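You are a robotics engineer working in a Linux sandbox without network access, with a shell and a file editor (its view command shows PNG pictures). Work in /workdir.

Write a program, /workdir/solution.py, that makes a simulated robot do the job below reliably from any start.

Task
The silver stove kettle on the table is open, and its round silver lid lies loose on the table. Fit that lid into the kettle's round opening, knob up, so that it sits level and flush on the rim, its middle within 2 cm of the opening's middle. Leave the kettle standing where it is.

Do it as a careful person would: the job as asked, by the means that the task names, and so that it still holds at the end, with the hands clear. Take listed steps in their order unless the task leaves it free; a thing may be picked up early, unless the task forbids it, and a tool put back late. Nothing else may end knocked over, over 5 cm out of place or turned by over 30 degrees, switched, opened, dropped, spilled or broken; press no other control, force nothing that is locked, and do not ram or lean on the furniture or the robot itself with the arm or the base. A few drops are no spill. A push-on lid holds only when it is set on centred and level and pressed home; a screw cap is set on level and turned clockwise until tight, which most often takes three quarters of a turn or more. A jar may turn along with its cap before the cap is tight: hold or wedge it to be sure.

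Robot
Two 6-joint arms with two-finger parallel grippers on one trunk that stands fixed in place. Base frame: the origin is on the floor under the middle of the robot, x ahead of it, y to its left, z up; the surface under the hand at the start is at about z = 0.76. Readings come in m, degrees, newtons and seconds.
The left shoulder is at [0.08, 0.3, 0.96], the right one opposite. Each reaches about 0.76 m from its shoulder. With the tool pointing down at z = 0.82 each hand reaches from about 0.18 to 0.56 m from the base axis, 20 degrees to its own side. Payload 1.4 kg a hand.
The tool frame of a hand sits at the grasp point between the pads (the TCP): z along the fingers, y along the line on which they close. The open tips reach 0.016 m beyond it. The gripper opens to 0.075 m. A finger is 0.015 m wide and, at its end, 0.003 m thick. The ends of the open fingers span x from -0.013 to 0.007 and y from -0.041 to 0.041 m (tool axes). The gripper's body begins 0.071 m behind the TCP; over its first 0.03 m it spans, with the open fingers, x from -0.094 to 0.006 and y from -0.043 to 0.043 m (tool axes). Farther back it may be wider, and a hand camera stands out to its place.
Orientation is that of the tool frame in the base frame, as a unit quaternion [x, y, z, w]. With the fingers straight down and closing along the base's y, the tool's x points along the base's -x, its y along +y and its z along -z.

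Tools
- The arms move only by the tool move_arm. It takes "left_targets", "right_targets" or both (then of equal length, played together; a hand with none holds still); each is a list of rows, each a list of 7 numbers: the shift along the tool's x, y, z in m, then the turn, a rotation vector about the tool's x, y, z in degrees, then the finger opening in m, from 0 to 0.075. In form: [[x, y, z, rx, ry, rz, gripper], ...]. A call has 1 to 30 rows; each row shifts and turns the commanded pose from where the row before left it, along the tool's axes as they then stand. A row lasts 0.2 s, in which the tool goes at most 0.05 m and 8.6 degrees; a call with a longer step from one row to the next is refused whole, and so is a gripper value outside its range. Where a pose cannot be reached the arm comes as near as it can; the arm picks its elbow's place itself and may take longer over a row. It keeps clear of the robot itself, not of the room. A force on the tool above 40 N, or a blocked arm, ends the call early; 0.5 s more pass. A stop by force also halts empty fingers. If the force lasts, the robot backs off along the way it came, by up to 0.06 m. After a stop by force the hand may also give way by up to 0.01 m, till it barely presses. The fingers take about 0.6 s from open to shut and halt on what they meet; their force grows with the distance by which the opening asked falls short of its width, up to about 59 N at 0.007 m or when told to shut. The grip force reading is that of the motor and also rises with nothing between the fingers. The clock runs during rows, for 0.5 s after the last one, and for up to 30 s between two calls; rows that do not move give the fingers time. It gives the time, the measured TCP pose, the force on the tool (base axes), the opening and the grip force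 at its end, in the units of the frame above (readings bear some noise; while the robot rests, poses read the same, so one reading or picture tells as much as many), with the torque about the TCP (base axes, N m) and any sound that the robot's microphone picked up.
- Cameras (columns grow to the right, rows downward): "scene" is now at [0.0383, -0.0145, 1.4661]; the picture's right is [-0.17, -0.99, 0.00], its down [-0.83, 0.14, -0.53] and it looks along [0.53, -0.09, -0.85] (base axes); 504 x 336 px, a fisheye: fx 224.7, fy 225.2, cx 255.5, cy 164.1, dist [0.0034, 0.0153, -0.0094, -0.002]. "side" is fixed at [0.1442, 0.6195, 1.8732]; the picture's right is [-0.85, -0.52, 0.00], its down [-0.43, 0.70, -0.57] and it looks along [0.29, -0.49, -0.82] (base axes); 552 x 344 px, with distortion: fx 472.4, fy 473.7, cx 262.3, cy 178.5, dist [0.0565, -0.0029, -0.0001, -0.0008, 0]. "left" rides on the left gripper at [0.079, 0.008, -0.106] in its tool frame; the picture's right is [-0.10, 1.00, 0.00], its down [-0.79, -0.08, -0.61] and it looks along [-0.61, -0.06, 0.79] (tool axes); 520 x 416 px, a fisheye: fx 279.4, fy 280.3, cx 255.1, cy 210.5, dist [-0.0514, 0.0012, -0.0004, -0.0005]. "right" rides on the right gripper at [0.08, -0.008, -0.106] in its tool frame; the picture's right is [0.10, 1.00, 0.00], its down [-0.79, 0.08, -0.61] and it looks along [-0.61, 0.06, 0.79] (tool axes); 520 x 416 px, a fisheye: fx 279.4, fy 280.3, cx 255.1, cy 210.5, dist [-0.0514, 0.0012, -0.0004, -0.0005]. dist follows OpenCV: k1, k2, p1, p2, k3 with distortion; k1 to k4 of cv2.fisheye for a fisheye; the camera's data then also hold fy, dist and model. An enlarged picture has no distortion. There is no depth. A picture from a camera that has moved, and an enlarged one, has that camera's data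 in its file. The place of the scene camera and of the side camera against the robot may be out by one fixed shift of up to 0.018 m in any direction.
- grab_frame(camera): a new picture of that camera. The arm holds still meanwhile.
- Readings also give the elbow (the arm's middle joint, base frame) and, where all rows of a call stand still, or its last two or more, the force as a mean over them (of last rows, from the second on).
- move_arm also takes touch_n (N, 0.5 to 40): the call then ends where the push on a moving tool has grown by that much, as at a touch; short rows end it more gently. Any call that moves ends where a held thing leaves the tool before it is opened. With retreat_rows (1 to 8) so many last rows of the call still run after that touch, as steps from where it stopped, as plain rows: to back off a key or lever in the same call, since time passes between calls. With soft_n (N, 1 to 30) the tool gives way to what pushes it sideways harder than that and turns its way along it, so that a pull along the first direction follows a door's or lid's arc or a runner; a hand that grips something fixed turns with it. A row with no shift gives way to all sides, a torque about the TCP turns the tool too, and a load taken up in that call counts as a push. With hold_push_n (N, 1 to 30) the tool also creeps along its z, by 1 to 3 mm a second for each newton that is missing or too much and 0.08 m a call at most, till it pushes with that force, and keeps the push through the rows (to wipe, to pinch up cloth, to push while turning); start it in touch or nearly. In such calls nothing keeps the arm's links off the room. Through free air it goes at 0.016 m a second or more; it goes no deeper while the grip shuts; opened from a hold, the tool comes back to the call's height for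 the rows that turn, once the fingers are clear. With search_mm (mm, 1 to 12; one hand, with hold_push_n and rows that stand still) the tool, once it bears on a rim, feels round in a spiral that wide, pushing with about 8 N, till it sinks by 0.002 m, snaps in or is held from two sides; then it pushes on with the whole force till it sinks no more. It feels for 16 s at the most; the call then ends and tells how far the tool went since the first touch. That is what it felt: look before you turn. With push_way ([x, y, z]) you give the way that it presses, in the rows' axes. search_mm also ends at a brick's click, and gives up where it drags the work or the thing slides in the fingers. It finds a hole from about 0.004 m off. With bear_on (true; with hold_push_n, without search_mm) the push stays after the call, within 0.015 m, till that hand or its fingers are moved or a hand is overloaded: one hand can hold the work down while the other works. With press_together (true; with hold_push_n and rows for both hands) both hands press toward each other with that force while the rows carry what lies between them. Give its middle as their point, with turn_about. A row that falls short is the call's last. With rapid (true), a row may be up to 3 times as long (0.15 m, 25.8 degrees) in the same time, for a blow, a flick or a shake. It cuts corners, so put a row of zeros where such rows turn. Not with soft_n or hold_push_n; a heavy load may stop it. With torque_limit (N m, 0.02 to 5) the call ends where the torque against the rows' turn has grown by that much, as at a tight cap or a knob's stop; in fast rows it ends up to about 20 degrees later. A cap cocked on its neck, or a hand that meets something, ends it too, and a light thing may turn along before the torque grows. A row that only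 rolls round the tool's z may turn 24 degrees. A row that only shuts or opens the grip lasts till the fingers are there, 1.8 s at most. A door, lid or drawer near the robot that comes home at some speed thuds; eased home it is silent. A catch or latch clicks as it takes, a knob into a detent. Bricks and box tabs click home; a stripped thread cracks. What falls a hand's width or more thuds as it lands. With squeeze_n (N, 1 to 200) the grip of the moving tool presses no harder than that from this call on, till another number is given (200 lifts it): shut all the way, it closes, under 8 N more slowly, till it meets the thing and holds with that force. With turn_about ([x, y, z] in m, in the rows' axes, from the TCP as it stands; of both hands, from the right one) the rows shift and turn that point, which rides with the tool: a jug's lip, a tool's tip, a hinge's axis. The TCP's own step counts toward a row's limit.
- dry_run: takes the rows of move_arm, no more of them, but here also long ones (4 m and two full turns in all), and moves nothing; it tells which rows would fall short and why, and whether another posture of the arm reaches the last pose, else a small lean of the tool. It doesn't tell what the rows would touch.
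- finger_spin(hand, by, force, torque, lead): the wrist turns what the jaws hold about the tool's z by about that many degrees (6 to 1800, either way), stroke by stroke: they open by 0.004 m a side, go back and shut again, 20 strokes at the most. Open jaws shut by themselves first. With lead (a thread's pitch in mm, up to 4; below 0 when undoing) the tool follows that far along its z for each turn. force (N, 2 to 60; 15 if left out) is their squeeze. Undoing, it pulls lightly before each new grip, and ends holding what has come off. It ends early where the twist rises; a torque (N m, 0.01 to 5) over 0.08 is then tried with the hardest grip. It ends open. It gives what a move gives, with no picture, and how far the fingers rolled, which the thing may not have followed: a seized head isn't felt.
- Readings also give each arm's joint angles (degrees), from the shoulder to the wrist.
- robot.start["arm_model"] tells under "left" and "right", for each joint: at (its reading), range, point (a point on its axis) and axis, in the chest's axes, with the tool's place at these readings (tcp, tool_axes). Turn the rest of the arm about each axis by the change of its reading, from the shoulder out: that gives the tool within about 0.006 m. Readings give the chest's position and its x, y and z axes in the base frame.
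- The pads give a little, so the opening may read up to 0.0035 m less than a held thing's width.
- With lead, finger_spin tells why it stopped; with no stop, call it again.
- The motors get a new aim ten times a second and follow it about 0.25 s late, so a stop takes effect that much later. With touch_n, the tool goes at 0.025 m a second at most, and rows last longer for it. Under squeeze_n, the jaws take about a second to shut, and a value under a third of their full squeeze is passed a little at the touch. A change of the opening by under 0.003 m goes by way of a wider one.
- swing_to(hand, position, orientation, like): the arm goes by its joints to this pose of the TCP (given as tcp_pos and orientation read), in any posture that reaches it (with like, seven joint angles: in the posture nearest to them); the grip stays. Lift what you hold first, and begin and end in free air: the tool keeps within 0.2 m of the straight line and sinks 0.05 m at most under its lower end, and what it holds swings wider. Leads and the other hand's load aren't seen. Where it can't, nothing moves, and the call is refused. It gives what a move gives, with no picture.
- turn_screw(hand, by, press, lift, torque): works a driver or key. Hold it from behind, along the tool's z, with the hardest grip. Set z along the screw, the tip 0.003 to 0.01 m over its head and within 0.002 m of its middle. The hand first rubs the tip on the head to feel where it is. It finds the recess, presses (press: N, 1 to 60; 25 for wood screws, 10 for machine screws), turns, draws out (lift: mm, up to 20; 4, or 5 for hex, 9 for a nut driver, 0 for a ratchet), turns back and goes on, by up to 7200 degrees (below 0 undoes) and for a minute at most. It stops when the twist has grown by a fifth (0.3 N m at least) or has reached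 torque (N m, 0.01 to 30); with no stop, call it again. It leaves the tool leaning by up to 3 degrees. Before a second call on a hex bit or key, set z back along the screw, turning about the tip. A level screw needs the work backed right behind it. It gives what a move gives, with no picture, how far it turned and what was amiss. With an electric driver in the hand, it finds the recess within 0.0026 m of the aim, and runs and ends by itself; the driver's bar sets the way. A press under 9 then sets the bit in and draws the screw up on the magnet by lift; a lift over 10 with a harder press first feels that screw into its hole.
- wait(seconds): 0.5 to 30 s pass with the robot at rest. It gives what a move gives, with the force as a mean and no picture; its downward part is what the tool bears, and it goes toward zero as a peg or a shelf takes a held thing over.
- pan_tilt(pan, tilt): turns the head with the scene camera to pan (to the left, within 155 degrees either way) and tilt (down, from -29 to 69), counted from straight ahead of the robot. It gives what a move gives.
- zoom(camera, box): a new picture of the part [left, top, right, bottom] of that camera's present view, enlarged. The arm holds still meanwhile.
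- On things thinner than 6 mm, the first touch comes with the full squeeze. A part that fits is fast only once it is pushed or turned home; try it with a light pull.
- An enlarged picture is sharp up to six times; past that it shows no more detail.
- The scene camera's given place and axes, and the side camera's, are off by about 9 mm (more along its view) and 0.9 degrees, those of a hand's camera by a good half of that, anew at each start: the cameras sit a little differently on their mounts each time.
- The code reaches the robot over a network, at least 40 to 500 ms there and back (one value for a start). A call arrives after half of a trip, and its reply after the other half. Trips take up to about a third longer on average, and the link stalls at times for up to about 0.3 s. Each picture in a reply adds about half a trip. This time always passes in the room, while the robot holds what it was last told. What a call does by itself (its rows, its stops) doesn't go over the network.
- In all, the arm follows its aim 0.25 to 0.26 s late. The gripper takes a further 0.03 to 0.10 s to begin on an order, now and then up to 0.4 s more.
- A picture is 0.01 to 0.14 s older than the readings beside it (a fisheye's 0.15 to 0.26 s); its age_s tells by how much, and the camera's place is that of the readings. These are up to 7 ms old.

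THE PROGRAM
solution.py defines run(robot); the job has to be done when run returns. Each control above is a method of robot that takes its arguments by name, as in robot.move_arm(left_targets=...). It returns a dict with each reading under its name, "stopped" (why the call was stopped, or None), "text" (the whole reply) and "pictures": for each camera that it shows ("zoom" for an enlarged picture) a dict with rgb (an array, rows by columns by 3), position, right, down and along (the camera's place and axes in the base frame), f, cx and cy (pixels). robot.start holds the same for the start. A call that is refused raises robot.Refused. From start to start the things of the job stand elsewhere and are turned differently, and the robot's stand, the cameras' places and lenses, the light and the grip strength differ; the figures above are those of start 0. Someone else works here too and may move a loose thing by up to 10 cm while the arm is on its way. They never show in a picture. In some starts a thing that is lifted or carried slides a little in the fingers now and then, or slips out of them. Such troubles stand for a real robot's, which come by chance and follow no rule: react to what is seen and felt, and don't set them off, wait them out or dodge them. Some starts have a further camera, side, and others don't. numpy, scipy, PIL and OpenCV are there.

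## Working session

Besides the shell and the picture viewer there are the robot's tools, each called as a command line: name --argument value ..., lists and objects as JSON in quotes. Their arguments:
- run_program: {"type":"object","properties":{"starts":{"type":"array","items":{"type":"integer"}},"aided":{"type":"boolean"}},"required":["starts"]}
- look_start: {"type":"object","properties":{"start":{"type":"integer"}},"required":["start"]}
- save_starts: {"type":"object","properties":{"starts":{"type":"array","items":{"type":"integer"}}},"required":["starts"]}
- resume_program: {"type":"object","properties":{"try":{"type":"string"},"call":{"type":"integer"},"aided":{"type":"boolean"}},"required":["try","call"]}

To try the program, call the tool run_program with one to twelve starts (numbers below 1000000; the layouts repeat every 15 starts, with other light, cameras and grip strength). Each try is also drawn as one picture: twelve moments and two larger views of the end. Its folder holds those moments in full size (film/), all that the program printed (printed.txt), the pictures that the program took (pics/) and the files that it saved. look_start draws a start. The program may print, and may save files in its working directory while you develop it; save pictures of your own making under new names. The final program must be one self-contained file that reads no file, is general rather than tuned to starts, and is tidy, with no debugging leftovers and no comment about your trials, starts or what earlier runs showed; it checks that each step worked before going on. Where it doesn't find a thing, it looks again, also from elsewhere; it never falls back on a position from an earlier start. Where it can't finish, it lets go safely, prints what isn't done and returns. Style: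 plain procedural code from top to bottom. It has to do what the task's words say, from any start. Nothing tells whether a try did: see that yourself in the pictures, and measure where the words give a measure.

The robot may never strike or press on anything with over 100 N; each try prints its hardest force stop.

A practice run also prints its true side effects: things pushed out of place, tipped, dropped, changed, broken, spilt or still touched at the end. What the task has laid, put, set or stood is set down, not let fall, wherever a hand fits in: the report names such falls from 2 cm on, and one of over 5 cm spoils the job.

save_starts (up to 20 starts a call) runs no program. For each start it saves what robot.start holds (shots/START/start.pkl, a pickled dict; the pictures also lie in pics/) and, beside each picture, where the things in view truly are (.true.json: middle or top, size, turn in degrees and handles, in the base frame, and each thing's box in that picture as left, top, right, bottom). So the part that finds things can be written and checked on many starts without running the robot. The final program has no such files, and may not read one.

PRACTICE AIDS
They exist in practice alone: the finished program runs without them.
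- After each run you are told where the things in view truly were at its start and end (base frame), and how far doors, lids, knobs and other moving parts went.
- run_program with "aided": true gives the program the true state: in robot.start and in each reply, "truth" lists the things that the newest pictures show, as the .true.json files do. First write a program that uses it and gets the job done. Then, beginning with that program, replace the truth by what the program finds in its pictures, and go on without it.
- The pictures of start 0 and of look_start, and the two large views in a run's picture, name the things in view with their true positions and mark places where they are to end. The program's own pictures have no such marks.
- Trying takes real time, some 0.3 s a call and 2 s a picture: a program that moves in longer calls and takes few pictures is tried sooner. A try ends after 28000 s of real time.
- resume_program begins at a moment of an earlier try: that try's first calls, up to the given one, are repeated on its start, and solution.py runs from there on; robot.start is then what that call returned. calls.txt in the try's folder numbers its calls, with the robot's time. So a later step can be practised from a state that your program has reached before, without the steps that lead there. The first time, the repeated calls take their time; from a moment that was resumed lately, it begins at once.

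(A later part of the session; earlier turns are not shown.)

```bash
cd /workdir; cat src/p0_head.py src/p1_shapes.py src/p2_see.py
```

```text
"""Fit the loose silver lid into the stove kettle's opening.

The kettle's handle arches over the opening, so the lid is held by its knob and brought in from the
side, tilted. Its low edge is set on the rim, and a light grip lets it hinge down until it lies flush.
Things are found by matching outlines of their shapes to the edges in the pictures.
"""
from types import SimpleNamespace

import cv2
import numpy as np
from scipy.spatial.transform import Rotation

ACROSS, UP = np.array([0.0, 1.0, 0.0]), np.array([0.0, 0.0, 1.0])
TABLE = 0.76  # lengths are in metres
RIM_RADIUS, RIM_HEIGHT = 0.044, 0.1255
FLANGE_RADIUS, FLANGE_HEIGHT = 0.0435, 0.007
KNOB_HEIGHT = 0.033
SEATED_KNOB = RIM_HEIGHT - FLANGE_HEIGHT + KNOB_HEIGHT
GRASP = np.array([-0.001, 0.0, 0.005])  # the knob's place between the pads, in tool axes
PICK_PITCH, PINCH_PITCH = 38.0, 25.0
WIDE, OPEN, LOOSE, SHUT = 0.075, 0.055, 0.035, 0.0
HARD_SQUEEZE, FIRM_SQUEEZE, LIGHT_SQUEEZE = 45, 25, 2
SAG = np.radians([0.0, 1.2, 1.5, 1.8, 0.0, 0.0])  # true joint angles less their readings
FRICTION = np.radians([0.27, 0.42, 0.4, 0.42, 0.33, 0.3])  # how far a moving joint trails its aim


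class Setback(Exception):
    """A step did not work out."""


# ---------------------------------------------------------------- geometry (a pose is a place and a rotation matrix)

def unit(v):
    return v / (np.linalg.norm(v, axis=-1, keepdims=True) + 1e-12)


def turn(v):
    return Rotation.from_rotvec(v).as_matrix()


def turn_vector(R):
    return Rotation.from_matrix(R).as_rotvec()


def angle_between(a, b):
    return np.degrees(np.arccos(np.clip(unit(a) @ unit(b), -1, 1)))


def ahead(heading):
    return np.array([np.cos(np.radians(heading)), np.sin(np.radians(heading)), 0.0])


def tool_axes(heading, pitch, roll=0):
    """Fingers pointing `pitch` degrees below the level. Unrolled, they close sideways with the camera underneath."""
    z = np.cos(np.radians(pitch)) * ahead(heading) - np.sin(np.radians(pitch)) * UP
    y = ahead(heading + 90)
    return np.c_[np.cross(y, z), y, z] @ turn(np.radians(roll) * UP)


def compose(a, b):
    return a[0] + a[1] @ b[0], a[1] @ b[1]


def inverse(a):
    return -a[1].T @ a[0], a[1].T


def placed(pose, points):
    return pose[0] + points @ pose[1].T


def knob_of(lid):
    return placed(lid, KNOB_HEIGHT * UP)


def is_overturned(lid):
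    return lid[1][2, 2] < 0


def circle(radius, height, count=24):
    a = np.arange(count) * 2 * np.pi / count
    return np.c_[radius * np.cos(a), radius * np.sin(a), height + 0 * a]


def corners(*spans):
    """All combinations of three lists of values, as rows."""
    return np.stack(np.meshgrid(*spans), -1).reshape(-1, 3)


# ---------------------------------------------------------------- shapes

def join(*parts):
    return {name: np.concatenate([part[name] for part in parts]) for name in parts[0]}


def swept(centre, axis, radius, slope=0.0, facing=UP, within=180, dark=0, weight=1.0):
    """A round surface, given by cross-sections. Its outline counts where the surface's normal lies `within`
    so many degrees of `facing`. `dark` is 1 if it is darker than what lies beyond, -1 if lighter, else 0."""
    ones = np.ones(len(centre))
    part = dict(centre=centre, axis=unit(axis) + 0 * centre, facing=unit(facing) + 0 * centre, radius=radius * ones,
                slope=slope * ones, limit=np.cos(np.radians(within)) * ones, dark=dark * ones, weight=weight * ones)
    return join(dict(part, side=ones), dict(part, side=-ones))


def ring(radius, height, bead, rise, within, count, **look):
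    """A level ring with a round bead, of which the part counts that faces `rise` degrees above outward."""
    out = circle(1, 0, count)
    facing = np.cos(np.radians(rise)) * out + np.sin(np.radians(rise)) * UP
    return swept(radius * out + height * UP, np.cross(UP, out), bead, 0.0, facing, within, **look)


def tube(points, radius, count, **look):
    lengths = np.r_[0, np.cumsum(np.linalg.norm(np.diff(points, axis=0), axis=1))]
    s = np.linspace(0, lengths[-1], count)
    centre = np.stack([np.interp(s, lengths, column) for column in np.transpose(points)], -1)
    radius = np.interp(s, lengths, radius + 0 * lengths)
    return swept(centre, np.gradient(centre, axis=0), radius, -np.gradient(radius, s), **look)


def turned(heights, radii, count, **look):
    """A body of revolution about the upright axis."""
    return tube(np.outer(heights, UP), np.array(radii), count, **look)


def handle_shape():
    """The kettle's dark grip, oval with rounded ends, and the two straps that carry it."""
    a, cap = np.linspace(-0.667, 0.667, 27), np.radians(np.arange(10, 81, 10))
    arc = np.c_[0.0775 * np.sin(a), 0 * a, 0.2134 - 0.0775 * (1 - np.cos(a)) + 0.001 * a ** 4]
    along = np.c_[np.cos(a), 0 * a, -np.sin(a)]
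    strap = np.c_[[0.0613, 0.065, 0.0668, 0.0648, 0.0593], np.zeros(5), [0.118, 0.133, 0.151, 0.167, 0.181]]
    parts = []
    for flank in (-ACROSS, ACROSS):
        look = dict(facing=flank, within=90, dark=1, weight=1.5)
        parts.append(swept(arc + 0.0022 * flank, along, 0.0105, **look))
        for end, out in ((arc[0], -along[0]), (arc[-1], along[-1])):
            parts.append(swept(end + 0.0022 * flank + 0.0143 * np.outer(np.sin(cap), out), out,
                               0.005 + 0.0054 * np.cos(cap), 0.378 * np.tan(cap), **look))
            parts.append(tube(strap * [np.sign(end[0]), 1, 1] + 0.0068 * flank, 0.0007, 8,
                              facing=flank, within=90, weight=0.3))
    return join(*parts)


def spout_shape():
    """The kettle's spout with its dark mouth."""
    neck = [[-0.0839, 0, 0.0754], [-0.0988, 0, 0.0997], [-0.1186, 0, 0.1253]]
    lean = turn(-0.675 * ACROSS)
    out = circle(1, 0, 20) @ lean.T
    mouth = [-0.1243, 0, 0.1316] + 0.0105 * out
    return join(tube(neck, np.array([0.017, 0.0156, 0.0122]), 10, weight=0.7),
                swept(mouth, np.cross(lean @ UP, out), 0, facing=out, within=90, dark=1, weight=1.5))


def finger_shape(opening):
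    """The edges of both fingers, in tool axes."""
    inner = np.array([[0.005, 0, 0.016], [-0.0048, 0, 0.016], [-0.0156, 0, 0.005], [-0.0386, 0, -0.03]])
    outer = np.array([[0.007, 0.0018, 0.015], [0.007, 0.0066, -0.0127], [0.007, 0.0151, -0.033]])
    tip = np.array([[0.0056, 0.0008, 0.016], [0.0056, 0.0018, 0.016]])
    parts = []
    for s in (-1, 1):
        a, b, c = ((edge + opening / 2 * ACROSS) * [1, s, 1] for edge in (inner, outer, tip))
        parts += [tube(a, 0, 20, facing=-s * ACROSS, within=90, weight=0.5),
                  tube(b, 0, 20, facing=s * ACROSS, within=90, dark=1), tube(c, 0, 2, within=90, dark=1, weight=3)]
    return join(*parts)


HANDLE = handle_shape()
OPEN_KETTLE = join(
    HANDLE,
    ring(0.0449, 0.1241, 0.0015, 135, 45, 64, dark=-1),  # rim, from inside
    ring(0.0462, 0.1235, 0, 225, 45, 64, dark=-1, weight=0.5))
KETTLE_FROM_ABOVE = join(
    HANDLE,
    spout_shape(),
    ring(0.0447, RIM_HEIGHT, 0, 180, 90, 64, weight=1.5),  # opening
    ring(0.0965, 0.0054, 0.004, -45, 45, 64, weight=0.5),  # foot
    ring(0.0895, 0.0324, 0.01, 10, 12, 64, weight=0.5),  # belly
    turned([0.045, 0.075, 0.102], [0.0994, 0.087, 0.0697], 10, weight=0.3))  # shoulder
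LID_TOP = join(
    ring(0.0073, 0.034, 0.003, 70, 40, 16, dark=1),  # knob
    turned([0.0175, 0.0235, 0.0262, 0.029, 0.032, 0.035, 0.0363],
           [0.0056, 0.005, 0.0063, 0.0109, 0.0115, 0.0109, 0.0096], 22, dark=1),
    ring(0.0478, 0.0084, 0.0012, 0, 60, 96),  # edge
    ring(0.0487, 0.0095, 0, -80, 15, 64),
    ring(0.0485, FLANGE_HEIGHT, 0, -80, 15, 64))
LID_FROM_SIDE = join(LID_TOP, ring(0.0432, 0, 0, -75, 25, 64))
LID_FROM_ABOVE = join(
    ring(0.0061, 0.0311, 0.0055, 40, 50, 32, dark=1, weight=1.5),  # knob
    ring(0.0478, 0.0084, 0.0012, 0, 90, 72))  # edge
LID_FROM_BELOW = join(
    ring(0.0478, 0.0084, 0.0012, 30, 63, 72),  # edge
    ring(0.0432, 0, 0, 0, 90, 72))  # flange
SMALL_LID = ring(0.042, 0.008, 0.001, 0, 90, 72)

OVERTURNED = 0.035 * UP, turn(np.radians(215) * ACROSS)  # how the lid rests on its knob and its edge
LID_HULL = np.vstack([circle(0.046, -0.002), circle(0.051, 0.009), circle(0.03, 0.017), circle(0.012, 0.037)])
KETTLE_HULL = np.vstack([circle(0.1, 0), circle(0.1, 0.04), circle(0.05, 0.13), corners([-0.06, 0.06], [0], [0.215])])
FINGER_HULL = np.vstack([corners([-0.007, 0.008], [-0.001, 0.004], [0.017]),
                         corners([-0.07, 0.008], [-0.001, 0.026], [-0.05])])


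# ---------------------------------------------------------------- matching shapes to pictures

def camera_pose(pic):
    return np.array(pic["position"], float), np.array([pic["right"], pic["down"], pic["along"]], float).T


def project(pic, points):
    x, y, z = np.moveaxis((points - pic["pose"][0]) @ pic["pose"][1], -1, 0)
    if pic.get("model") == "fisheye":
        r = np.hypot(x, y) + 1e-9
        t = np.arctan2(r, z)
        scale = t * np.polyval([*pic["dist"][::-1], 1], t * t) / r
    else:
        scale = 1 / np.maximum(z, 0.01)
    return np.stack([pic["cx"] + pic["f"] * x * scale, pic["cy"] + pic.get("fy", pic["f"]) * y * scale], -1)


def zoom_on(robot, lens, points):
    """An enlarged picture of the part of a camera's view that holds the points."""
    pixel, size = project(lens, points), np.array(lens["rgb"].shape[1::-1])
    low, high = np.clip(pixel.min(0), 0, size - 1), np.clip(pixel.max(0), 0, size - 1)
    if (high - low).min() < 8:
        raise Setback(f"the {lens['name']} camera does not face what it is to see")
    pic = robot.zoom(camera=lens["name"], box=np.r_[low, high].tolist())["pictures"]["zoom"]
    return dict(pic, pose=lens["pose"], hidden=np.zeros(pic["rgb"].shape[:2], np.uint8))


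def hide(pic, points):
    """Leave out of the matching whatever the hull of these points covers."""
    cv2.fillConvexPoly(pic["hidden"], cv2.convexHull(np.rint(project(pic, points)).astype(np.int32)), 1)


def outline(pic, shape, p, R):
    """A shape's outline at one pose or many: its points, normals, pixels, normals in the picture and weights."""
    w = (pic["pose"][0] - p)[..., None, :] @ R - shape["centre"]
    along = (w * shape["axis"]).sum(-1)
    w = w - along[..., None] * shape["axis"]
    far = np.linalg.norm(w, axis=-1) + 1e-9
    c = (shape["radius"] - shape["slope"] * along) / far
    s = shape["side"] * np.sqrt(np.maximum(1 - c * c, 0))
    out = (c[..., None] * w + s[..., None] * np.cross(shape["axis"], w)) / far[..., None]
    normal = unit(out + shape["slope"][:, None] * shape["axis"])
    shows = (np.abs(c) < 1) & ((normal * shape["facing"]).sum(-1) >= shape["limit"])
    points = (shape["centre"] + shape["radius"][:, None] * out) @ np.swapaxes(R, -1, -2) + p[..., None, :]
    normal = normal @ np.swapaxes(R, -1, -2)
    return points, normal, project(pic, points), unit(normal @ pic["pose"][1][:, :2]), shows * shape["weight"]


def in_view(pic, pixel):
    h, w = pic["hidden"].shape
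    u, v = (np.rint(np.clip(pixel[..., k], 0, size - 1)).astype(int) for k, size in enumerate((w, h)))
    return u, v, (u > 1) & (v > 1) & (u < w - 2) & (v < h - 2) & (pic["hidden"][v, u] == 0)


def gradients(pic, blur):
    """The slopes of a picture's brightness, relative to the brightness round about."""
    grey = cv2.GaussianBlur(pic["rgb"].astype(np.float32).mean(2), (0, 0), blur)
    level = cv2.GaussianBlur(grey, (0, 0), 6 * blur) + 12
    return np.dstack([cv2.Sobel(grey, cv2.CV_32F, dx, 1 - dx) / level for dx in (1, 0)]) * np.float32(0.31 * blur)


def nearest_edges(slopes, dark, pixel, way, reach):
    """For each outline pixel, how far along its normal the best edge lies, and how clear that edge is."""
    steps = np.arange(-reach, reach + 1)
    at = (pixel[:, None] + steps[:, None] * way[:, None]).astype(np.float32)
    g = cv2.remap(slopes, at[..., 0], at[..., 1], cv2.INTER_LINEAR)
    size, rise, dark = np.hypot(g[..., 0], g[..., 1]) + 1e-6, (g * way[:, None]).sum(-1), dark[:, None]
    rise = np.where(dark == 0, np.abs(rise), np.maximum(rise * dark, 0))
    clear = rise / np.hypot(size, np.where(dark == 0, 0.05, 0.2)) * (rise / size) ** 6
    clear[:, 1:-1] *= (rise[:, 1:-1] >= rise[:, :-2]) & (rise[:, 1:-1] > rise[:, 2:])
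    row, best = np.arange(len(pixel)), 1 + np.argmax((clear * (1 - 0.5 * (steps / reach) ** 2))[:, 1:-1], 1)
    a, b, c = (rise[row, best + k] for k in (-1, 0, 1))
    return steps[best] + np.clip(0.5 * (a - c) / np.minimum(a - 2 * b + c, -1e-9), -1, 1), clear[row, best]


def refine(pic, slopes, shape, pose, guess, doubt, reaches):
    """Pull a pose onto the picture's edges. Gives the pose and the share of the outline that lies on edges."""
    p, R = pose
    eye, axes = pic["pose"]
    for reach in reaches:
        points, normal, pixel, way, weight = outline(pic, shape, p, R)
        size = np.abs((points - eye) @ axes[:, 2]) * np.linalg.norm(normal @ axes[:, :2], axis=1) / pic["f"]
        offset, clear = nearest_edges(slopes, shape["dark"], pixel, way, int(np.clip(reach / np.median(size), 3, 60)))
        whole, weight = weight.sum(), weight * in_view(pic, pixel)[2]
        J, miss = np.c_[normal, np.cross(points - p, normal)], offset * size
        pull = np.r_[guess[0] - p, turn_vector(guess[1] @ R.T)]
        noise, step = np.hypot(0.2 * reach, 0.6 * size), np.zeros(6)
        for _ in range(4):
            w = weight * clear / (1 + ((miss - J @ step) / noise) ** 2) ** 1.5 / (2.5 * noise) ** 2
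            step = np.linalg.solve((J.T * w) @ J + np.diag(doubt ** -2), (J.T * w) @ miss + pull / doubt ** 2)
        p, R = p + step[:3], turn(step[3:]) @ R
    match = clear / (1 + ((miss - J @ step) / np.hypot(0.0005, size)) ** 4)
    return (p, R), (weight * match).sum() / max(weight.sum(), 0.4 * whole, 1)


def direction_maps(pic, play):
    """How well an edge is met within `play` pixels: 16 directions of either sign, then 16 from dark to light."""
    g = gradients(pic, max(1.0, 0.15 * play))
    size = np.hypot(g[..., 0], g[..., 1]) + 1e-6
    disc = cv2.getStructuringElement(cv2.MORPH_ELLIPSE, (2 * int(0.7 * play) + 1,) * 2)
    rises = [g @ np.float32(ahead(a)[:2]) / size for a in np.arange(16) * 22.5]
    maps = [c ** 8 * size ** 2 / (size ** 2 + 0.15 ** 2) for c in rises[:8]]
    maps += [np.maximum(c, 0) ** 8 * size ** 2 / (size ** 2 + 0.4 ** 2) for c in rises]
    maps = [cv2.blur(cv2.dilate(m, disc), (2 * int(0.7 * play) + 1,) * 2) for m in maps]
    return np.array(maps[:8] + maps)


def rate_poses(pic, maps, shape, p, R):
    """How well a shape's outline meets edges, for each of many poses."""
    scores = []
    for i in range(0, len(p), 500):
        _, _, pixel, way, weight = outline(pic, shape, p[i:i + 500], R[i:i + 500])
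        u, v, shown = in_view(pic, pixel)
        sector = np.rint(np.arctan2(way[..., 1], way[..., 0]) * 8 / np.pi).astype(int) + 8 * (shape["dark"] < 0)
        met = np.where(shown, maps[sector % 16 + 16 * (shape["dark"] != 0), v, u], 0.2)
        scores.append((met * weight).sum(1) / (weight.sum(1) + 1))
    return np.concatenate(scores)


def locate(pic, shape, guess, span, count, play, doubt=None):
    """Search for a shape within `span` of a guessed pose (three shifts in m, three turns in degrees) by `count`
    trials that may each miss by `play` metres. Gives the best pose and the share of its outline that is seen."""
    rng = np.random.default_rng(0)
    metric = np.repeat([1, np.pi / 180], 3)
    span, doubt = span * metric, (np.multiply(span, 0.6) if doubt is None else doubt) * metric
    pivot = shape["centre"].mean(0)[2] * UP
    shape, guess = dict(shape, centre=shape["centre"] - pivot), (placed(guess, pivot), guess[1])
    shows = outline(pic, shape, *guess)[4] > 0 if span[:2].max() < 0.1 else shape["weight"] > 0
    coarse = {name: column[shows][::3] for name, column in shape.items()}
    scale = pic["f"] / np.linalg.norm(guess[0] - pic["pose"][0])
    trials = rng.uniform(-1, 1, (count, 6)) * span
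    for width, rounds in ((play, 2), (0.5 * play, 1)):
        maps = direction_maps(pic, max(1.5, width * scale))
        for _ in range(rounds):
            scores = rate_poses(pic, maps, coarse, guess[0] + trials[:, :3], turn(trials[:, 3:]) @ guess[1])
            best = trials[np.argsort(-scores)[:40]]
            jitter = np.minimum(0.3 * span, width * np.repeat([0.8, 12], 3))
            trials = np.vstack([best, np.repeat(best, 30, 0) + rng.normal(size=(1200, 6)) * jitter])
    slopes, reaches = gradients(pic, 1.2), play * np.array([1, 1, 0.7, 0.5, 0.4, 0.3, 0.25, 0.2])
    pose, support = max((refine(pic, slopes, shape, (guess[0] + t[:3], turn(t[3:]) @ guess[1]), guess, doubt, reaches)
                         for t in np.vstack([best[::5], np.zeros(6)])), key=lambda fit: fit[1])
    return (placed(pose, -pivot), pose[1]), support
```

```bash
cd /workdir; cat src/p3_arm.py src/p4_plan.py
```

```text
# ---------------------------------------------------------------- the arms

def joints_for(arm, p, R):
    """The six joint angles for a tool pose, with the elbow up; out of reach, the elbow comes out straight."""
    wrist = p + R @ arm.wrist - arm.base
    yaw = np.arctan2(wrist[1], wrist[0])
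    M = turn(-yaw * UP) @ R @ np.diag([-1.0, 1.0, -1.0])
    pitch, side = np.arctan2(M[0, 2], M[2, 2]), np.arcsin(np.clip(-M[1, 2], -1, 1))
    out = np.hypot(*wrist[:2]) + arm.drop * np.sin(pitch) - arm.shoulder[0]
    up = wrist[2] + arm.drop * np.cos(pitch) - arm.shoulder[1]
    a, b, d = arm.upper, arm.fore, np.hypot(out, up)
    lean = np.arctan2(out, up) - np.arccos(np.clip((a * a + d * d - b * b) / (2 * a * d), -1, 1))
    bend = np.arccos(np.clip((d * d - a * a - b * b) / (2 * a * b), -1, 1))
    return np.array([yaw, lean, bend, pitch - lean - bend, side, np.arctan2(M[1, 0], M[1, 1])])


def chain(arm, q):
    """Tool place and axes, elbow and forearm end for rows of joint angles."""
    out = np.c_[np.cos(q[:, 0]), np.sin(q[:, 0]), 0 * q[:, 0]]
    slant = np.cumsum(q[:, 1:4], 1)
    links = np.sin(slant)[..., None] * out[:, None] + np.cos(slant)[..., None] * UP
    elbow = arm.base + arm.shoulder[0] * out + arm.shoulder[1] * UP + arm.upper * links[:, 0]
    end = elbow + arm.fore * links[:, 1]
    R = Rotation.from_euler("ZYX", np.c_[q[:, 0], slant[:, 2], q[:, 4]]).as_matrix()
    R = R @ turn(q[:, 5:] * UP) @ np.diag([-1.0, 1.0, -1.0])
    return end - arm.drop * links[:, 2] - R @ arm.wrist, R, elbow, end


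def pose_for(arm, q):
    p, R = chain(arm, q[None])[:2]
    return p[0], R[0]


def true_joints(arm):
    return arm.q + arm.offset


def tool_pose(arm):
    return pose_for(arm, true_joints(arm))


def read_pose(reply, side):
    return np.array(reply[side + "_tcp_pos"]), Rotation.from_quat(reply[side + "_orientation"]).as_matrix()


def new_arm(start, side):
    """An arm's measures and state. `q` and `aim` are its joints as read and as commanded, `offset` is what they
    read too little, `lid` is the held lid's pose in tool axes, and `way_out` lists the postures to retreat by."""
    model, lens = start["arm_model"][side], start["pictures"][side]
    six = [0, 1, 3, 4, 5, 6]
    point, axis = np.array(model["point"])[six] + start["chest position"], np.array(model["axis"])[six]
    tool = np.array(model["tcp"]) + start["chest position"], np.array(model["tool_axes"]).T
    wrist = point[5] + axis[5] * ((point[4] - point[5]) @ axis[5])
    arm = SimpleNamespace(
        side=side, base=point[0], shoulder=(np.hypot(*(point[1] - point[0])[:2]), point[1, 2] - point[0, 2]),
        upper=np.linalg.norm(point[2] - point[1]), fore=np.linalg.norm(point[3] - point[2]),
        drop=np.linalg.norm(wrist - point[3]), wrist=placed(inverse(tool), wrist),
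        lens=lens, mount=compose(inverse(read_pose(start, side)), camera_pose(lens)),
        offset=SAG.copy(), lead=np.array([-FRICTION, FRICTION]), width=start[side + "_width"], grip=WIDE,
        lid=None, calibrated=False)
    sense = np.sign([axis[0, 2], 1, 1, 1, axis[4, 0], axis[5, 2]])[:, None]
    play = np.radians(np.array(model["range"])[six] - np.array(model["at"])[six, None])
    arm.low, arm.high = np.sort(joints_for(arm, *tool)[:, None] + sense * play).T
    arm.q = arm.aim = joints_for(arm, *read_pose(start, side))
    p, R = tool_pose(arm)
    rise = [joints_for(arm, p + shift, R) for shift in ([-0.125, 0, 0.09], [-0.05, 0, 0.06])]
    arm.way_out = [rest_joints(arm)] + rise
    return arm


def rest_joints(arm, dip=0):
    """A posture with the hand raised and aside, where the head's camera sees past it."""
    outward = np.sign(arm.base[1])
    return joints_for(arm, np.array([0.31, 0.44 * outward, TABLE + 0.23]), tool_axes(25 * outward, 48 + dip))


def slack(arm, q):
    """Degrees left to the nearest joint limit, over rows of true joint angles; 3 mm of reach count as one."""
    q = np.atleast_2d(q)
    reach = (arm.upper + arm.fore) * (1 - np.cos(np.maximum(q[:, 2].min(), 0) / 2)) / 0.003 - 1
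    return min(reach, np.degrees(np.minimum(q - arm.offset - arm.low, arm.high - q + arm.offset).min()))


def held_knob(arm):
    return placed(tool_pose(arm), knob_of(arm.lid))


def knob_at(arm, place, heading, pitch, roll=0):
    """The joint angles that bring the held knob, or else the spot meant for it, to a place."""
    R = tool_axes(heading, pitch, roll)
    return joints_for(arm, place - R @ (GRASP if arm.lid is None else knob_of(arm.lid)), R)


def rows_along(arm, aims, pace):
    """Rows for move_arm that lead from the present aim through further aims, at most `pace` metres each."""
    path = [arm.aim]
    for aim in aims:
        p, R = chain(arm, np.linspace(path[-1], aim, 9))[:2]
        far = np.linalg.norm(np.diff(p, axis=0), axis=1).max() / pace
        swung = np.linalg.norm(turn_vector(np.swapaxes(R[:-1], 1, 2) @ R[1:]), axis=1).max() / min(0.12, 5 * pace)
        path.extend(np.linspace(path[-1], aim, 2 + int(8 * max(far, swung)))[1:])
    p, R = chain(arm, np.array(path))[:2]
    shifts = (np.diff(p, axis=0)[:, None] @ R[:-1])[:, 0]
    turns = np.degrees(turn_vector(np.swapaxes(R[:-1], 1, 2) @ R[1:]))
    return np.c_[shifts, turns, np.full(len(shifts), arm.grip)].tolist(), path[1:]


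def send(robot, arm, rows, aim, **options):
    """Play rows that end at an aim, take in the readings, and check that the arm got through with its load."""
    reply = robot.move_arm(**{arm.side + "_targets": rows}, **options)
    arm.q, arm.width = joints_for(arm, *read_pose(reply, arm.side)), reply[arm.side + "_width"]
    stop = reply["stopped"] or ("out of reach" if "out of reach" in reply["text"] else "")
    arm.aim = arm.q if stop else aim
    if arm.lid is not None and (arm.width < 0.008 or "left the tool" in stop):
        arm.lid = None
        raise Setback("the lid slipped out of the fingers")
    if stop:
        raise Setback(f"the {arm.side} arm stopped short ({stop})")


def drive(robot, arm, waypoints, pace=0.025, touching=False):
    """Go through true joint angles, aiming ahead of each joint by what its friction holds it back."""
    aims, last, lead = [], arm.q, arm.aim - arm.q
    for q in waypoints:
        q = np.clip(q - arm.offset, arm.low, arm.high)
        sense = np.sign(q - last) * (np.abs(q - last) > np.radians(0.08))
        lead = np.where(sense == 0, lead, np.where(sense > 0, arm.lead[1], arm.lead[0]))
        aims += [last + lead, q + lead]
        last = q
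    rows, path = rows_along(arm, aims + aims[-1:], pace)
    for i in range(0, len(rows), 30):
        send(robot, arm, rows[i:i + 30], path[:i + 30][-1])
    if not touching:
        trail = np.clip(arm.aim - arm.q, -np.radians(2), np.radians(2))
        arm.lead += [np.where(sense == s, 0.7 * (trail - arm.lead[k]), 0) for k, s in enumerate((-1, 1))]


def settle(robot, arm, q, within=0.0015, pace=0.01):
    """Go to true joint angles and correct until the readings put the tool there."""
    if slack(arm, q) < 0:
        raise Setback(f"the {arm.side} arm cannot reach")
    for _ in range(5):
        drive(robot, arm, [q], pace)
        if np.linalg.norm(tool_pose(arm)[0] - pose_for(arm, q)[0]) < within:
            break


def set_grip(robot, arm, opening, squeeze=FIRM_SQUEEZE):
    arm.grip = opening
    send(robot, arm, [[0.0] * 6 + [opening]] * 5, arm.aim, squeeze_n=squeeze)


# ---------------------------------------------------------------- planning

# Balls that enclose things, as x, y, z and radius in their own axes.
HAND_BALLS = np.array([[0, y, 0.005, 0.012] for y in (-0.03, 0.03)]
                      + [[-0.015, y, -0.025, 0.022] for y in (-0.032, 0.032)]
                      + [[x, y, -0.072, 0.027] for x in (-0.013, -0.075) for y in (-0.035, 0.035)]
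                      + [[-0.044, 0, z, 0.045] for z in (-0.11, -0.15, -0.19)]
                      + [[0.035, 0, -0.128, 0.015], [0.086, 0, -0.115, 0.019]])
LID_BALLS = np.c_[circle(0.036, 0.006, 8), np.full(8, 0.014)]
KETTLE_BALLS = np.array(
    [[0, 0, 0.025, 0.102], [0, 0, 0.065, 0.078], [-0.095, 0, 0.09, 0.022], [-0.118, 0, 0.122, 0.016]]
    + [[0.066 * np.sin(a), 0, 0.148 + 0.066 * np.cos(a), 0.013] for a in np.linspace(-1.7, 1.7, 11)])
TRUNK_BALLS = np.array([[0.08, y, z, 0.06] for y in (-0.3, 0.3) for z in (0.92, 0.99)]
                       + [[0, 0, z, 0.06] for z in np.arange(0.95, 1.5, 0.08)])
DECK_FRONT, DECK_TOP = 0.16, 0.89  # the robot's own base


def placed_balls(pose, balls):
    return np.c_[placed(pose, balls[:, :3]), balls[:, 3]]


def arm_balls(arm, q):
    """Centres (for each row of joint angles) and radii of the balls round hand, load and forearm."""
    p, R, elbow, end = chain(arm, q)
    hand = HAND_BALLS if arm.lid is None else np.vstack([HAND_BALLS, placed_balls(arm.lid, LID_BALLS)])
    forearm = end[:, None] + np.linspace(0, 0.6, 4)[:, None] * (elbow - end)[:, None]
    return (np.concatenate([p[:, None] + hand[:, :3] @ np.swapaxes(R, 1, 2), forearm], 1),
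            np.r_[hand[:, 3], np.full(4, 0.045)])


def surroundings(scene, arm, kettle=True, lid=True):
    """The balls that an arm has to keep clear of, and how far ahead a wall may stand."""
    other = scene.arms["left" if arm.side == "right" else "right"]
    centres, radii = arm_balls(other, true_joints(other)[None])
    balls = [TRUNK_BALLS, np.c_[centres[0], radii]] + [[[*place, 0.047]] for place in scene.others]
    if kettle:
        balls.append(placed_balls(scene.kettle, KETTLE_BALLS))
    if lid and scene.lid is not None and arm.lid is None:
        balls.append([[*scene.lid[0], 0.05]])
    return np.vstack(balls), scene.wall


def clearance(arm, q, around, table=True):
    """The least gap between the arm and what is around it, for each row of true joint angles."""
    balls, wall = around
    centres, radii = arm_balls(arm, np.atleast_2d(q))
    x, z = centres[..., 0], centres[..., 2]
    gap = (np.linalg.norm(centres[:, :, None] - balls[:, :3], axis=-1) - balls[:, 3]).min(2)
    gap = np.minimum.reduce([gap, wall - x, np.maximum(x - DECK_FRONT, z - DECK_TOP)] + [z - TABLE] * table)
    return (gap - radii).min(1)


def is_free(arm, a, b, around, margin):
    """Whether the way between two postures keeps the margin, or at least the gap that its ends have."""
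    gaps = clearance(arm, np.linspace(a, b, 4 + int(np.abs(b - a).max() / 0.05)), around)
    share = np.linspace(0, 1, len(gaps)) * np.abs(b - a).max()
    needed = np.minimum(margin, np.minimum(gaps[0] + 0.05 * share, gaps[-1] + 0.05 * share[::-1]) - 0.003)
    return bool((gaps >= needed).all())


def route(arm, start, goal, around, margin=0.04):
    """Waypoints to a goal: straight if that is free, else short and low by one or two postures between."""
    if is_free(arm, start, goal, around, margin):
        return [goal]
    rng = np.random.default_rng(0)
    vias = [joints_for(arm, rng.uniform([0.25, -0.5, TABLE + 0.1], [0.65, 0.6, TABLE + 0.42]),
                       tool_axes(rng.uniform(-100, 100), rng.uniform(5, 45))) for _ in range(1500)]
    vias += [a + rng.uniform() * (goal - a) * rng.uniform(0, 1, 6) + rng.normal(0, 0.15, 6) for a in [start] * 1000]
    vias = np.array([q for q in vias if slack(arm, q) > 5])
    vias = vias[clearance(arm, vias, around) > margin]
    p, R = chain(arm, np.vstack([vias, start, goal]))[:2]
    marks = np.c_[p, 0.1 * R.reshape(-1, 9)]
    toll = 0.5 * p[:-2, 2] + np.maximum(0.4 - p[:-2, 0], 0) + 0.3 * np.abs(R[:-2, 2, 1])
    costs = [np.linalg.norm(marks[:-2] - end, axis=1) + toll for end in marks[-2:]]
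    near = np.argsort(costs[0] + costs[1])[:500]
    first, last = ([i for i in near if is_free(arm, end, vias[i], around, margin)] for end in (start, goal))
    pairs = [(costs[0][i] + np.linalg.norm(marks[i] - marks[j]) + costs[1][j], i, j) for i in first for j in last]
    for _, i, j in sorted(pairs)[:5000]:
        if is_free(arm, vias[i], vias[j], around, margin):
            return [vias[i], goal] if i == j else [vias[i], vias[j], goal]
    raise Setback(f"no free way for the {arm.side} arm")


def travel(robot, scene, arm, goal):
    drive(robot, arm, route(arm, true_joints(arm), goal, surroundings(scene, arm)))


def handhold(lid, stance):
    """Where to take hold of a lid on the table: its knob or, if it is overturned, the raised part of its edge."""
    if not is_overturned(lid):
        return knob_of(lid)
    way = (UP - tool_axes(*stance)[:, 2]) @ lid[1]
    return placed(lid, 0.041 * unit(way * [1, 1, 0]) + 0.006 * UP)


def pick_postures(arm, lid, stance):
    """Postures for a first look at a lid on the table, for stopping just short of it, and for taking hold.
    For an overturned lid, more follow: five roll it upright in the air, one sets it down and one draws back."""
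    (heading, pitch, roll), spot = stance, handhold(lid, stance)
    if is_overturned(lid):
        rolls = np.linspace(roll, -90 * np.sign(roll), 5)
        steps = ([(-0.05, 0.12, roll), (0.04, 0.022, roll), (0, 0, roll)] + [(0.01, 0.08, r) for r in rolls]
                 + [(back, TABLE + 0.041 - spot[2], rolls[-1]) for back in (0.01, 0.05)])
    else:
        steps = [(0.04, 0.075, roll), (0.02, 0.022, roll), (0, 0, roll)]
    return [knob_at(arm, spot - back * ahead(heading) + up * UP, heading, pitch, r) for back, up, r in steps]


def pick_room(arm, lid, stance, around):
    """How much room a stance (heading, pitch and roll) leaves for taking the lid; below zero it is too tight."""
    q = np.array(pick_postures(arm, lid, stance))
    room = min(slack(arm, q) - 3, 300 * (clearance(arm, q, around, table=False).min() - 0.012), 15)
    if is_overturned(lid):
        askew = angle_between(tool_axes(*stance)[:, 1], -np.sign(stance[2]) * lid[1][:, 2])
        room = min(room, 0.4 * (35 - askew))
    return room


def plan_pick(scene, arm, lid, like=None):
    """The room that the best stance for taking the lid leaves, and that stance."""
    around, options = surroundings(scene, arm, lid=False), []
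    pitch, rolls = (PINCH_PITCH, [-90, -75, -60, 60, 75, 90]) if is_overturned(lid) else (PICK_PITCH, [0])
    for stance in corners(range(-110, 111, 5), [pitch], rolls):
        room, wrist = pick_room(arm, lid, stance, around), knob_at(arm, knob_of(lid), *stance)[4]
        strain = np.degrees(abs(wrist)) if like is None else np.abs(stance - like).sum()
        options.append((room, room - 0.03 * strain, stance))
    room, _, stance = max(options, key=lambda option: option[1])
    return room, stance


def plan_spot(scene, arm):
    """A place for the held lid, which both arms reach if that can be, and a stance. It lies between the kettle
    and where the lid was first found, since the table is sure to be there."""
    options = []
    for share in np.linspace(0, 0.6, 13):
        place = scene.home + share * (scene.kettle[0] - scene.home) + 0.015 * ahead(0)
        gaps = [np.linalg.norm(place - p) - 0.1 for p in scene.others]
        gap = min(gaps + [np.linalg.norm(place - scene.kettle[0]) - 0.15])
        plans = {side: plan_pick(scene, scene.arms[side], (place, np.eye(3))) for side in scene.arms}
        room, stance = plans[arm.side]
        both = min(plan[0] for plan in plans.values())
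        options.append((min(room, 400 * gap, 8) + 0.3 * np.clip(both, -5, 5), place, stance))
    return max(options, key=lambda option: option[0])[1:]


def stand_off(scene, arm, heading, pitch, back, up, freedom):
    """The roomiest posture before the kettle whose heading and pitch differ by `freedom` degrees at most.
    A hand that dips is raised too, so that its camera still sees the handle past the lid."""
    options = [(yaw, dip) for yaw in np.linspace(-freedom, freedom, 9) for dip in np.linspace(0, 0.6 * freedom, 4)]
    q = np.array([knob_at(arm, scene.kettle[0] - back * ahead(heading + yaw) + (up + 0.015 * back * dip) * UP,
                          heading + yaw, pitch + dip) for yaw, dip in options])
    gaps = clearance(arm, q, surroundings(scene, arm, kettle=False, lid=False))
    room = np.minimum([slack(arm, row) - 3 for row in q], 400 * gaps)
    best = np.argmax(np.minimum(room, 8) - 0.15 * np.abs(options).sum(1))
    return q[best], room[best]


def plan_entry(scene, arm, near=None):
    """The best way in under the handle: the hand's heading and pitch, the postures to look from, to duck and to
    stand just before the handle, and the room to spare, which is below zero if there is no way."""
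    square = np.degrees(np.arctan2(scene.kettle[1][1, 1], scene.kettle[1][0, 1]))
    sides = [h for h in (square, square - 180 * np.sign(square)) if near is None or ahead(h) @ ahead(near) > 0]
    around, options = surroundings(scene, arm, kettle=False, lid=False), []
    for heading, skew, pitch in corners(sides, range(-24, 25, 3), [4, 7, 11]):
        q = np.array([knob_at(arm, scene.kettle[0] - back * ahead(heading + skew) + up * UP, heading + skew, pitch)
                      for back, up in ((0.04, 0.185), (0, SEATED_KNOB))])
        headroom = 15 - 0.45 * abs(skew) - 0.7 * (pitch - 5)
        rooms = np.array([slack(arm, q) - 1, 400 * clearance(arm, q, around).min(), headroom])
        merit = -np.exp(-rooms / [3, 3, 6]).sum() - 0.03 * abs(pitch - 7)
        stance = heading + skew, pitch
        options.append(SimpleNamespace(heading=stance[0], stance=stance, room=rooms.min(), merit=merit))
    options = sorted(options, key=lambda entry: -entry.merit)[:8]
    for entry in options:
        entry.look, far = stand_off(scene, arm, *entry.stance, 0.13, 0.24, 32)
        entry.duck, middle = stand_off(scene, arm, *entry.stance, 0.085, 0.176, 16)
        entry.before, close = stand_off(scene, arm, *entry.stance, 0.06, 0.179, 12)
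        entry.room = min(entry.room, far, middle, close)
        entry.merit -= 0.5 * (np.exp(-far / 3) + np.exp(-close / 3))
    return max(options, key=lambda entry: entry.merit)
```

```bash
cd /workdir; cat src/p5_look.py
```

```text
# ---------------------------------------------------------------- looking

def standing(pose):
    """The nearest pose that stands upright on the table."""
    return np.r_[pose[0][:2], TABLE], turn(np.arctan2(pose[1][1, 0], pose[1][0, 0]) * UP)


def resting(lid):
    """The nearest pose in which a lid lies on the table, whichever way up it is."""
    if not is_overturned(lid):
        return standing(lid)
    return compose((standing(lid)[0], turn(np.arctan2(-lid[1][1, 2], -lid[1][0, 2]) * UP)), OVERTURNED)


def grown(points, margin):
    return (points[:, None] + corners(*[[-margin, margin]] * 3)).reshape(-1, 3)


def is_coloured(pic, lid):
    """Whether a lid is much redder than the table round it, as earthenware is and steel is not."""
    redness = []
    for radius in (0.028, 0.075):
        u, v, _ = in_view(pic, project(pic, placed(lid, circle(radius, 0.01, 40))))
        red, _, blue = np.median(pic["rgb"][v, u], 0) + 5
        redness.append(red / blue)
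    return redness[0] > 1.3 * redness[1]


def find_kettle(robot, lens, wide, middle):
    """The kettle's pose or None, from a search over the table and a closer look that tells the spout's side."""
    rough, _ = locate(wide, KETTLE_FROM_ABOVE, middle, [0.24, 0.42, 0, 0, 0, 180], 50000, 0.012,
                      [1, 1, 0.01, 0.6, 0.6, 360])
    close = zoom_on(robot, lens, grown(placed(rough, KETTLE_HULL), 0.03))
    fits = [locate(close, KETTLE_FROM_ABOVE, (rough[0], turn(half * np.pi * UP) @ rough[1]),
                   [0.015, 0.015, 0.015, 1.5, 1.5, 6], 1000, 0.004) for half in (0, 1)]
    kettle, support = max(fits, key=lambda fit: fit[1])
    return kettle if support > 0.42 else None


def find_lids(robot, scene, lens, wide, middle):
    """Note the steel lid, if it lies on the table, and any other lid as a thing to keep clear of."""
    scene.lid, scene.others = None, []
    for shape in (LID_FROM_ABOVE, SMALL_LID, LID_FROM_ABOVE):
        if shape is LID_FROM_ABOVE and scene.lid is not None:
            continue
        lid, support = locate(wide, shape, middle, [0.28, 0.45, 0, 0, 0, 0], 30000, 0.005, [1, 1, 0.005, 0.6, 0.6, 0.6])
        hide(wide, placed(lid, LID_HULL))
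        if support > 0.3 and is_coloured(wide, lid):
            scene.others.append(standing(lid)[0])
        elif support > 0.4 and shape is LID_FROM_ABOVE:
            close = zoom_on(robot, lens, grown(placed(lid, LID_HULL), 0.03))
            lid, support = locate(close, shape, lid, [0.015, 0.015, 0.01, 2, 2, 0.1], 1500, 0.003)
            scene.lid = standing(lid) if support > 0.55 else None


def find_overturned_lid(robot, lens, wide, middle):
    """The pose of a lid that has fallen on its knob, or None."""
    lid, _ = locate(wide, LID_FROM_BELOW, compose(middle, OVERTURNED), [0.28, 0.45, 0, 0, 0, 180], 60000, 0.005,
                    [1, 1, 0.005, 1, 1, 360])
    close = zoom_on(robot, lens, grown(placed(lid, LID_HULL), 0.03))
    lid, support = locate(close, LID_FROM_BELOW, lid, [0.015, 0.015, 0.01, 2, 2, 180], 10000, 0.003)
    return resting(lid) if support > 0.5 and not is_coloured(close, lid) else None


def survey(robot, scene, lid_wanted):
    """Find the kettle and the lids with the head's camera. While one of them is missing, turn the head
    elsewhere, and try the side camera if there is one."""
    found = False
    for camera, pan, tilt, leftward in (("scene", 2, 55, 0), ("scene", 22, 58, 0.2), ("scene", -20, 58, -0.2),
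                                        ("side", 2, 62, 0), ("scene", 2, 62, 0)):
        if camera not in robot.start["pictures"]:
            continue
        robot.pan_tilt(pan=pan, tilt=tilt)
        lens = robot.grab_frame(camera=camera)["pictures"][camera]
        lens, middle = dict(lens, name=camera, pose=camera_pose(lens)), np.array([0.54, 0.03 + leftward, TABLE])
        wide = zoom_on(robot, lens, middle + corners([-0.26, 0, 0.26], [-0.44, 0, 0.44], [0]))
        kettle = find_kettle(robot, lens, wide, (middle, np.eye(3)))
        if kettle is None:
            continue
        found, scene.kettle = True, standing(kettle)
        hide(wide, placed(kettle, KETTLE_HULL))
        middle = np.r_[middle[:2], kettle[0][2]], np.eye(3)
        find_lids(robot, scene, lens, dict(wide, hidden=wide["hidden"].copy()), middle)
        if scene.lid is None and lid_wanted:
            scene.lid = find_overturned_lid(robot, lens, wide, middle)
        if scene.lid is not None or not lid_wanted:
            break
    if not found:
        raise Setback("the kettle is not found")
    lids = scene.others + ([] if scene.lid is None else [scene.lid[0] + 0.02 * ahead(0)])
    scene.wall = max([scene.kettle[0][0] + 0.11] + [place[0] + 0.05 for place in lids])


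def hand_picture(robot, arm, points, fingers=True):
    """What a hand's camera sees of some points, placed where the hand is believed to be."""
    tool = tool_pose(arm)
    pic = zoom_on(robot, dict(arm.lens, name=arm.side, pose=compose(tool, arm.mount)), points)
    for s in (-1, 1) * fingers:
        hide(pic, placed(tool, (FINGER_HULL + arm.width / 2 * ACROSS) * [1, s, 1]))
    return pic


def calibrate_camera(robot, arm):
    """Learn from its own fingertips how a hand's camera sits on the hand, against other backgrounds if need be."""
    for dip in (0, -15, 15):
        if dip:
            drive(robot, arm, [rest_joints(arm, dip)])
        tool = tool_pose(arm)
        pic = hand_picture(robot, arm, placed(tool, corners([0.01], [-0.058, 0.058], [-0.02, 0.035])), fingers=False)
        seen, support = locate(pic, finger_shape(arm.width), tool, [0.013] * 3 + [0] * 3, 5000, 0.002,
                               [0.005] * 3 + [0.5] * 3)
        if support > 0.55:
            arm.mount, arm.calibrated = compose(inverse(seen), pic["pose"]), True
            return
    raise Setback(f"the {arm.side} camera does not make out its fingers")


def reconcile(arm, expected, seen, doubt):
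    """Share the gap between where a thing was expected and where it is seen between the thing, which may be
    off by `doubt`, and the arm's joints, which are never quite where they read. Gives the thing's pose."""
    q, relative = true_joints(arm), compose(inverse(tool_pose(arm)), seen)
    poses = [compose(pose_for(arm, q + step), relative) for step in 1e-3 * np.eye(6)] + [expected]
    gaps = np.array([np.r_[p - seen[0], turn_vector(R @ seen[1].T)] for p, R in poses])
    A, play = gaps[:6].T / 1e-3, np.radians(1.5) ** 2
    doubt = doubt * np.repeat([1, np.pi / 180], 3)
    arm.offset = arm.offset + play * A.T @ np.linalg.solve(play * A @ A.T + np.diag(doubt ** 2), gaps[6])
    return compose(tool_pose(arm), relative)


def see_lid_on_table(robot, scene, arm, near):
    """Update the lid's place from the hand's camera, searching ever wider. Gives how far off it was."""
    expected, seen, best = scene.lid, None, 0.4
    shape, yaw = (LID_FROM_BELOW, 25) if is_overturned(expected) else (LID_FROM_SIDE, 0.1)
    searches = ((0.012, 0.008, 3, 2000, 0.003), (0.04, 0.025, 6, 12000, 0.004), (0.13, 0.02, 4, 50000, 0.005))
    for reach, height, tilt, count, play in searches[0 if near else 1:]:
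        shifts = np.vstack([circle(reach, -height), circle(reach, height)])
        pic = hand_picture(robot, arm, np.vstack(placed(expected, LID_HULL) + shifts[:, None]))
        lid, support = locate(pic, shape, expected, [reach, reach, height, tilt, tilt, yaw], count, play)
        if support > best and not is_coloured(pic, lid):
            seen, best = lid, support
        if best > 0.5:
            break
    if seen is None:
        raise Setback("the lid is not where it was")
    scene.lid = reconcile(arm, resting(expected), seen, [0.1, 0.1, 0.001, 0.5, 0.5, 90])
    return np.linalg.norm(knob_of(seen) - knob_of(expected))


def see_lid_in_hand(robot, arm):
    """Measure how the lid sits between the fingers. Gives whether it was made out."""
    tool = tool_pose(arm)
    expected = compose(tool, arm.lid)
    pic = hand_picture(robot, arm, grown(placed(expected, LID_HULL), 0.012))
    fits = [locate(pic, LID_FROM_SIDE, expected, [0.006] * 3 + [6, 6, 0.1], 1500, 0.003)]
    if fits[0][1] < 0.65:
        fits.append(locate(pic, LID_FROM_SIDE, expected, [0.02] * 3 + [35, 35, 0.1], 30000, 0.003))
    seen, support = max(fits, key=lambda fit: fit[1])
    if support > 0.45:
        arm.lid = compose(inverse(tool), seen)
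    return support > 0.45


def match_kettle(robot, scene, arm, shape, search):
    """Measure how the hand stands to the kettle. Gives the picture and the pose in it, or None if it is not seen."""
    span, count, play, doubt = {
        "narrow": ([0.004] * 3 + [0.5] * 3, 300, 0.002, [0.001] * 3 + [0.2] * 3),
        "near": ([0.012] * 3 + [1.5] * 3, 1500, 0.003, [0.001] * 3 + [0.2] * 3),
        "wide": ([0.045] * 3 + [6, 6, 8], 25000, 0.005, [0.015, 0.015, 0.001, 0.3, 0.3, 1])}[search]
    region = placed(scene.kettle, corners([-0.07, 0.07], [0], [0.115, 0.225]))
    pic = hand_picture(robot, arm, grown(region, max(0.012, 0.7 * span[0])))
    if arm.lid is not None:
        hide(pic, placed(compose(tool_pose(arm), arm.lid), LID_HULL))
    seen, support = locate(pic, shape, scene.kettle, span, count, play)
    if support < 0.5:
        return None
    scene.kettle = reconcile(arm, standing(scene.kettle), seen, doubt)
    return pic, seen


def see_kettle(robot, scene, arm, shape, searches=("near", "wide")):
    """Measure the kettle, searching wider if it is not close to where it was."""
    for search in searches:
        found = match_kettle(robot, scene, arm, shape, search)
        if found:
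            return found
    raise Setback("the kettle is not where it was")


def see_lid_on_kettle(robot, scene, arm):
    """The pose, in the kettle's axes, of the lid that lies on it."""
    pic, kettle = see_kettle(robot, scene, arm, HANDLE)
    seated = placed(kettle, (RIM_HEIGHT - FLANGE_HEIGHT) * UP), kettle[1]
    fits = [locate(pic, LID_TOP, seated, span, count, 0.003) for span, count in
            (([0.003, 0.003, 0.003, 2, 2, 0.1], 500), ([0.02, 0.02, 0.015, 20, 20, 0.1], 20000))]
    lid, support = max(fits, key=lambda fit: fit[1])
    if support < 0.55:
        raise Setback("the lid is seen neither on the table nor on the kettle")
    return compose(inverse(kettle), lid)
```

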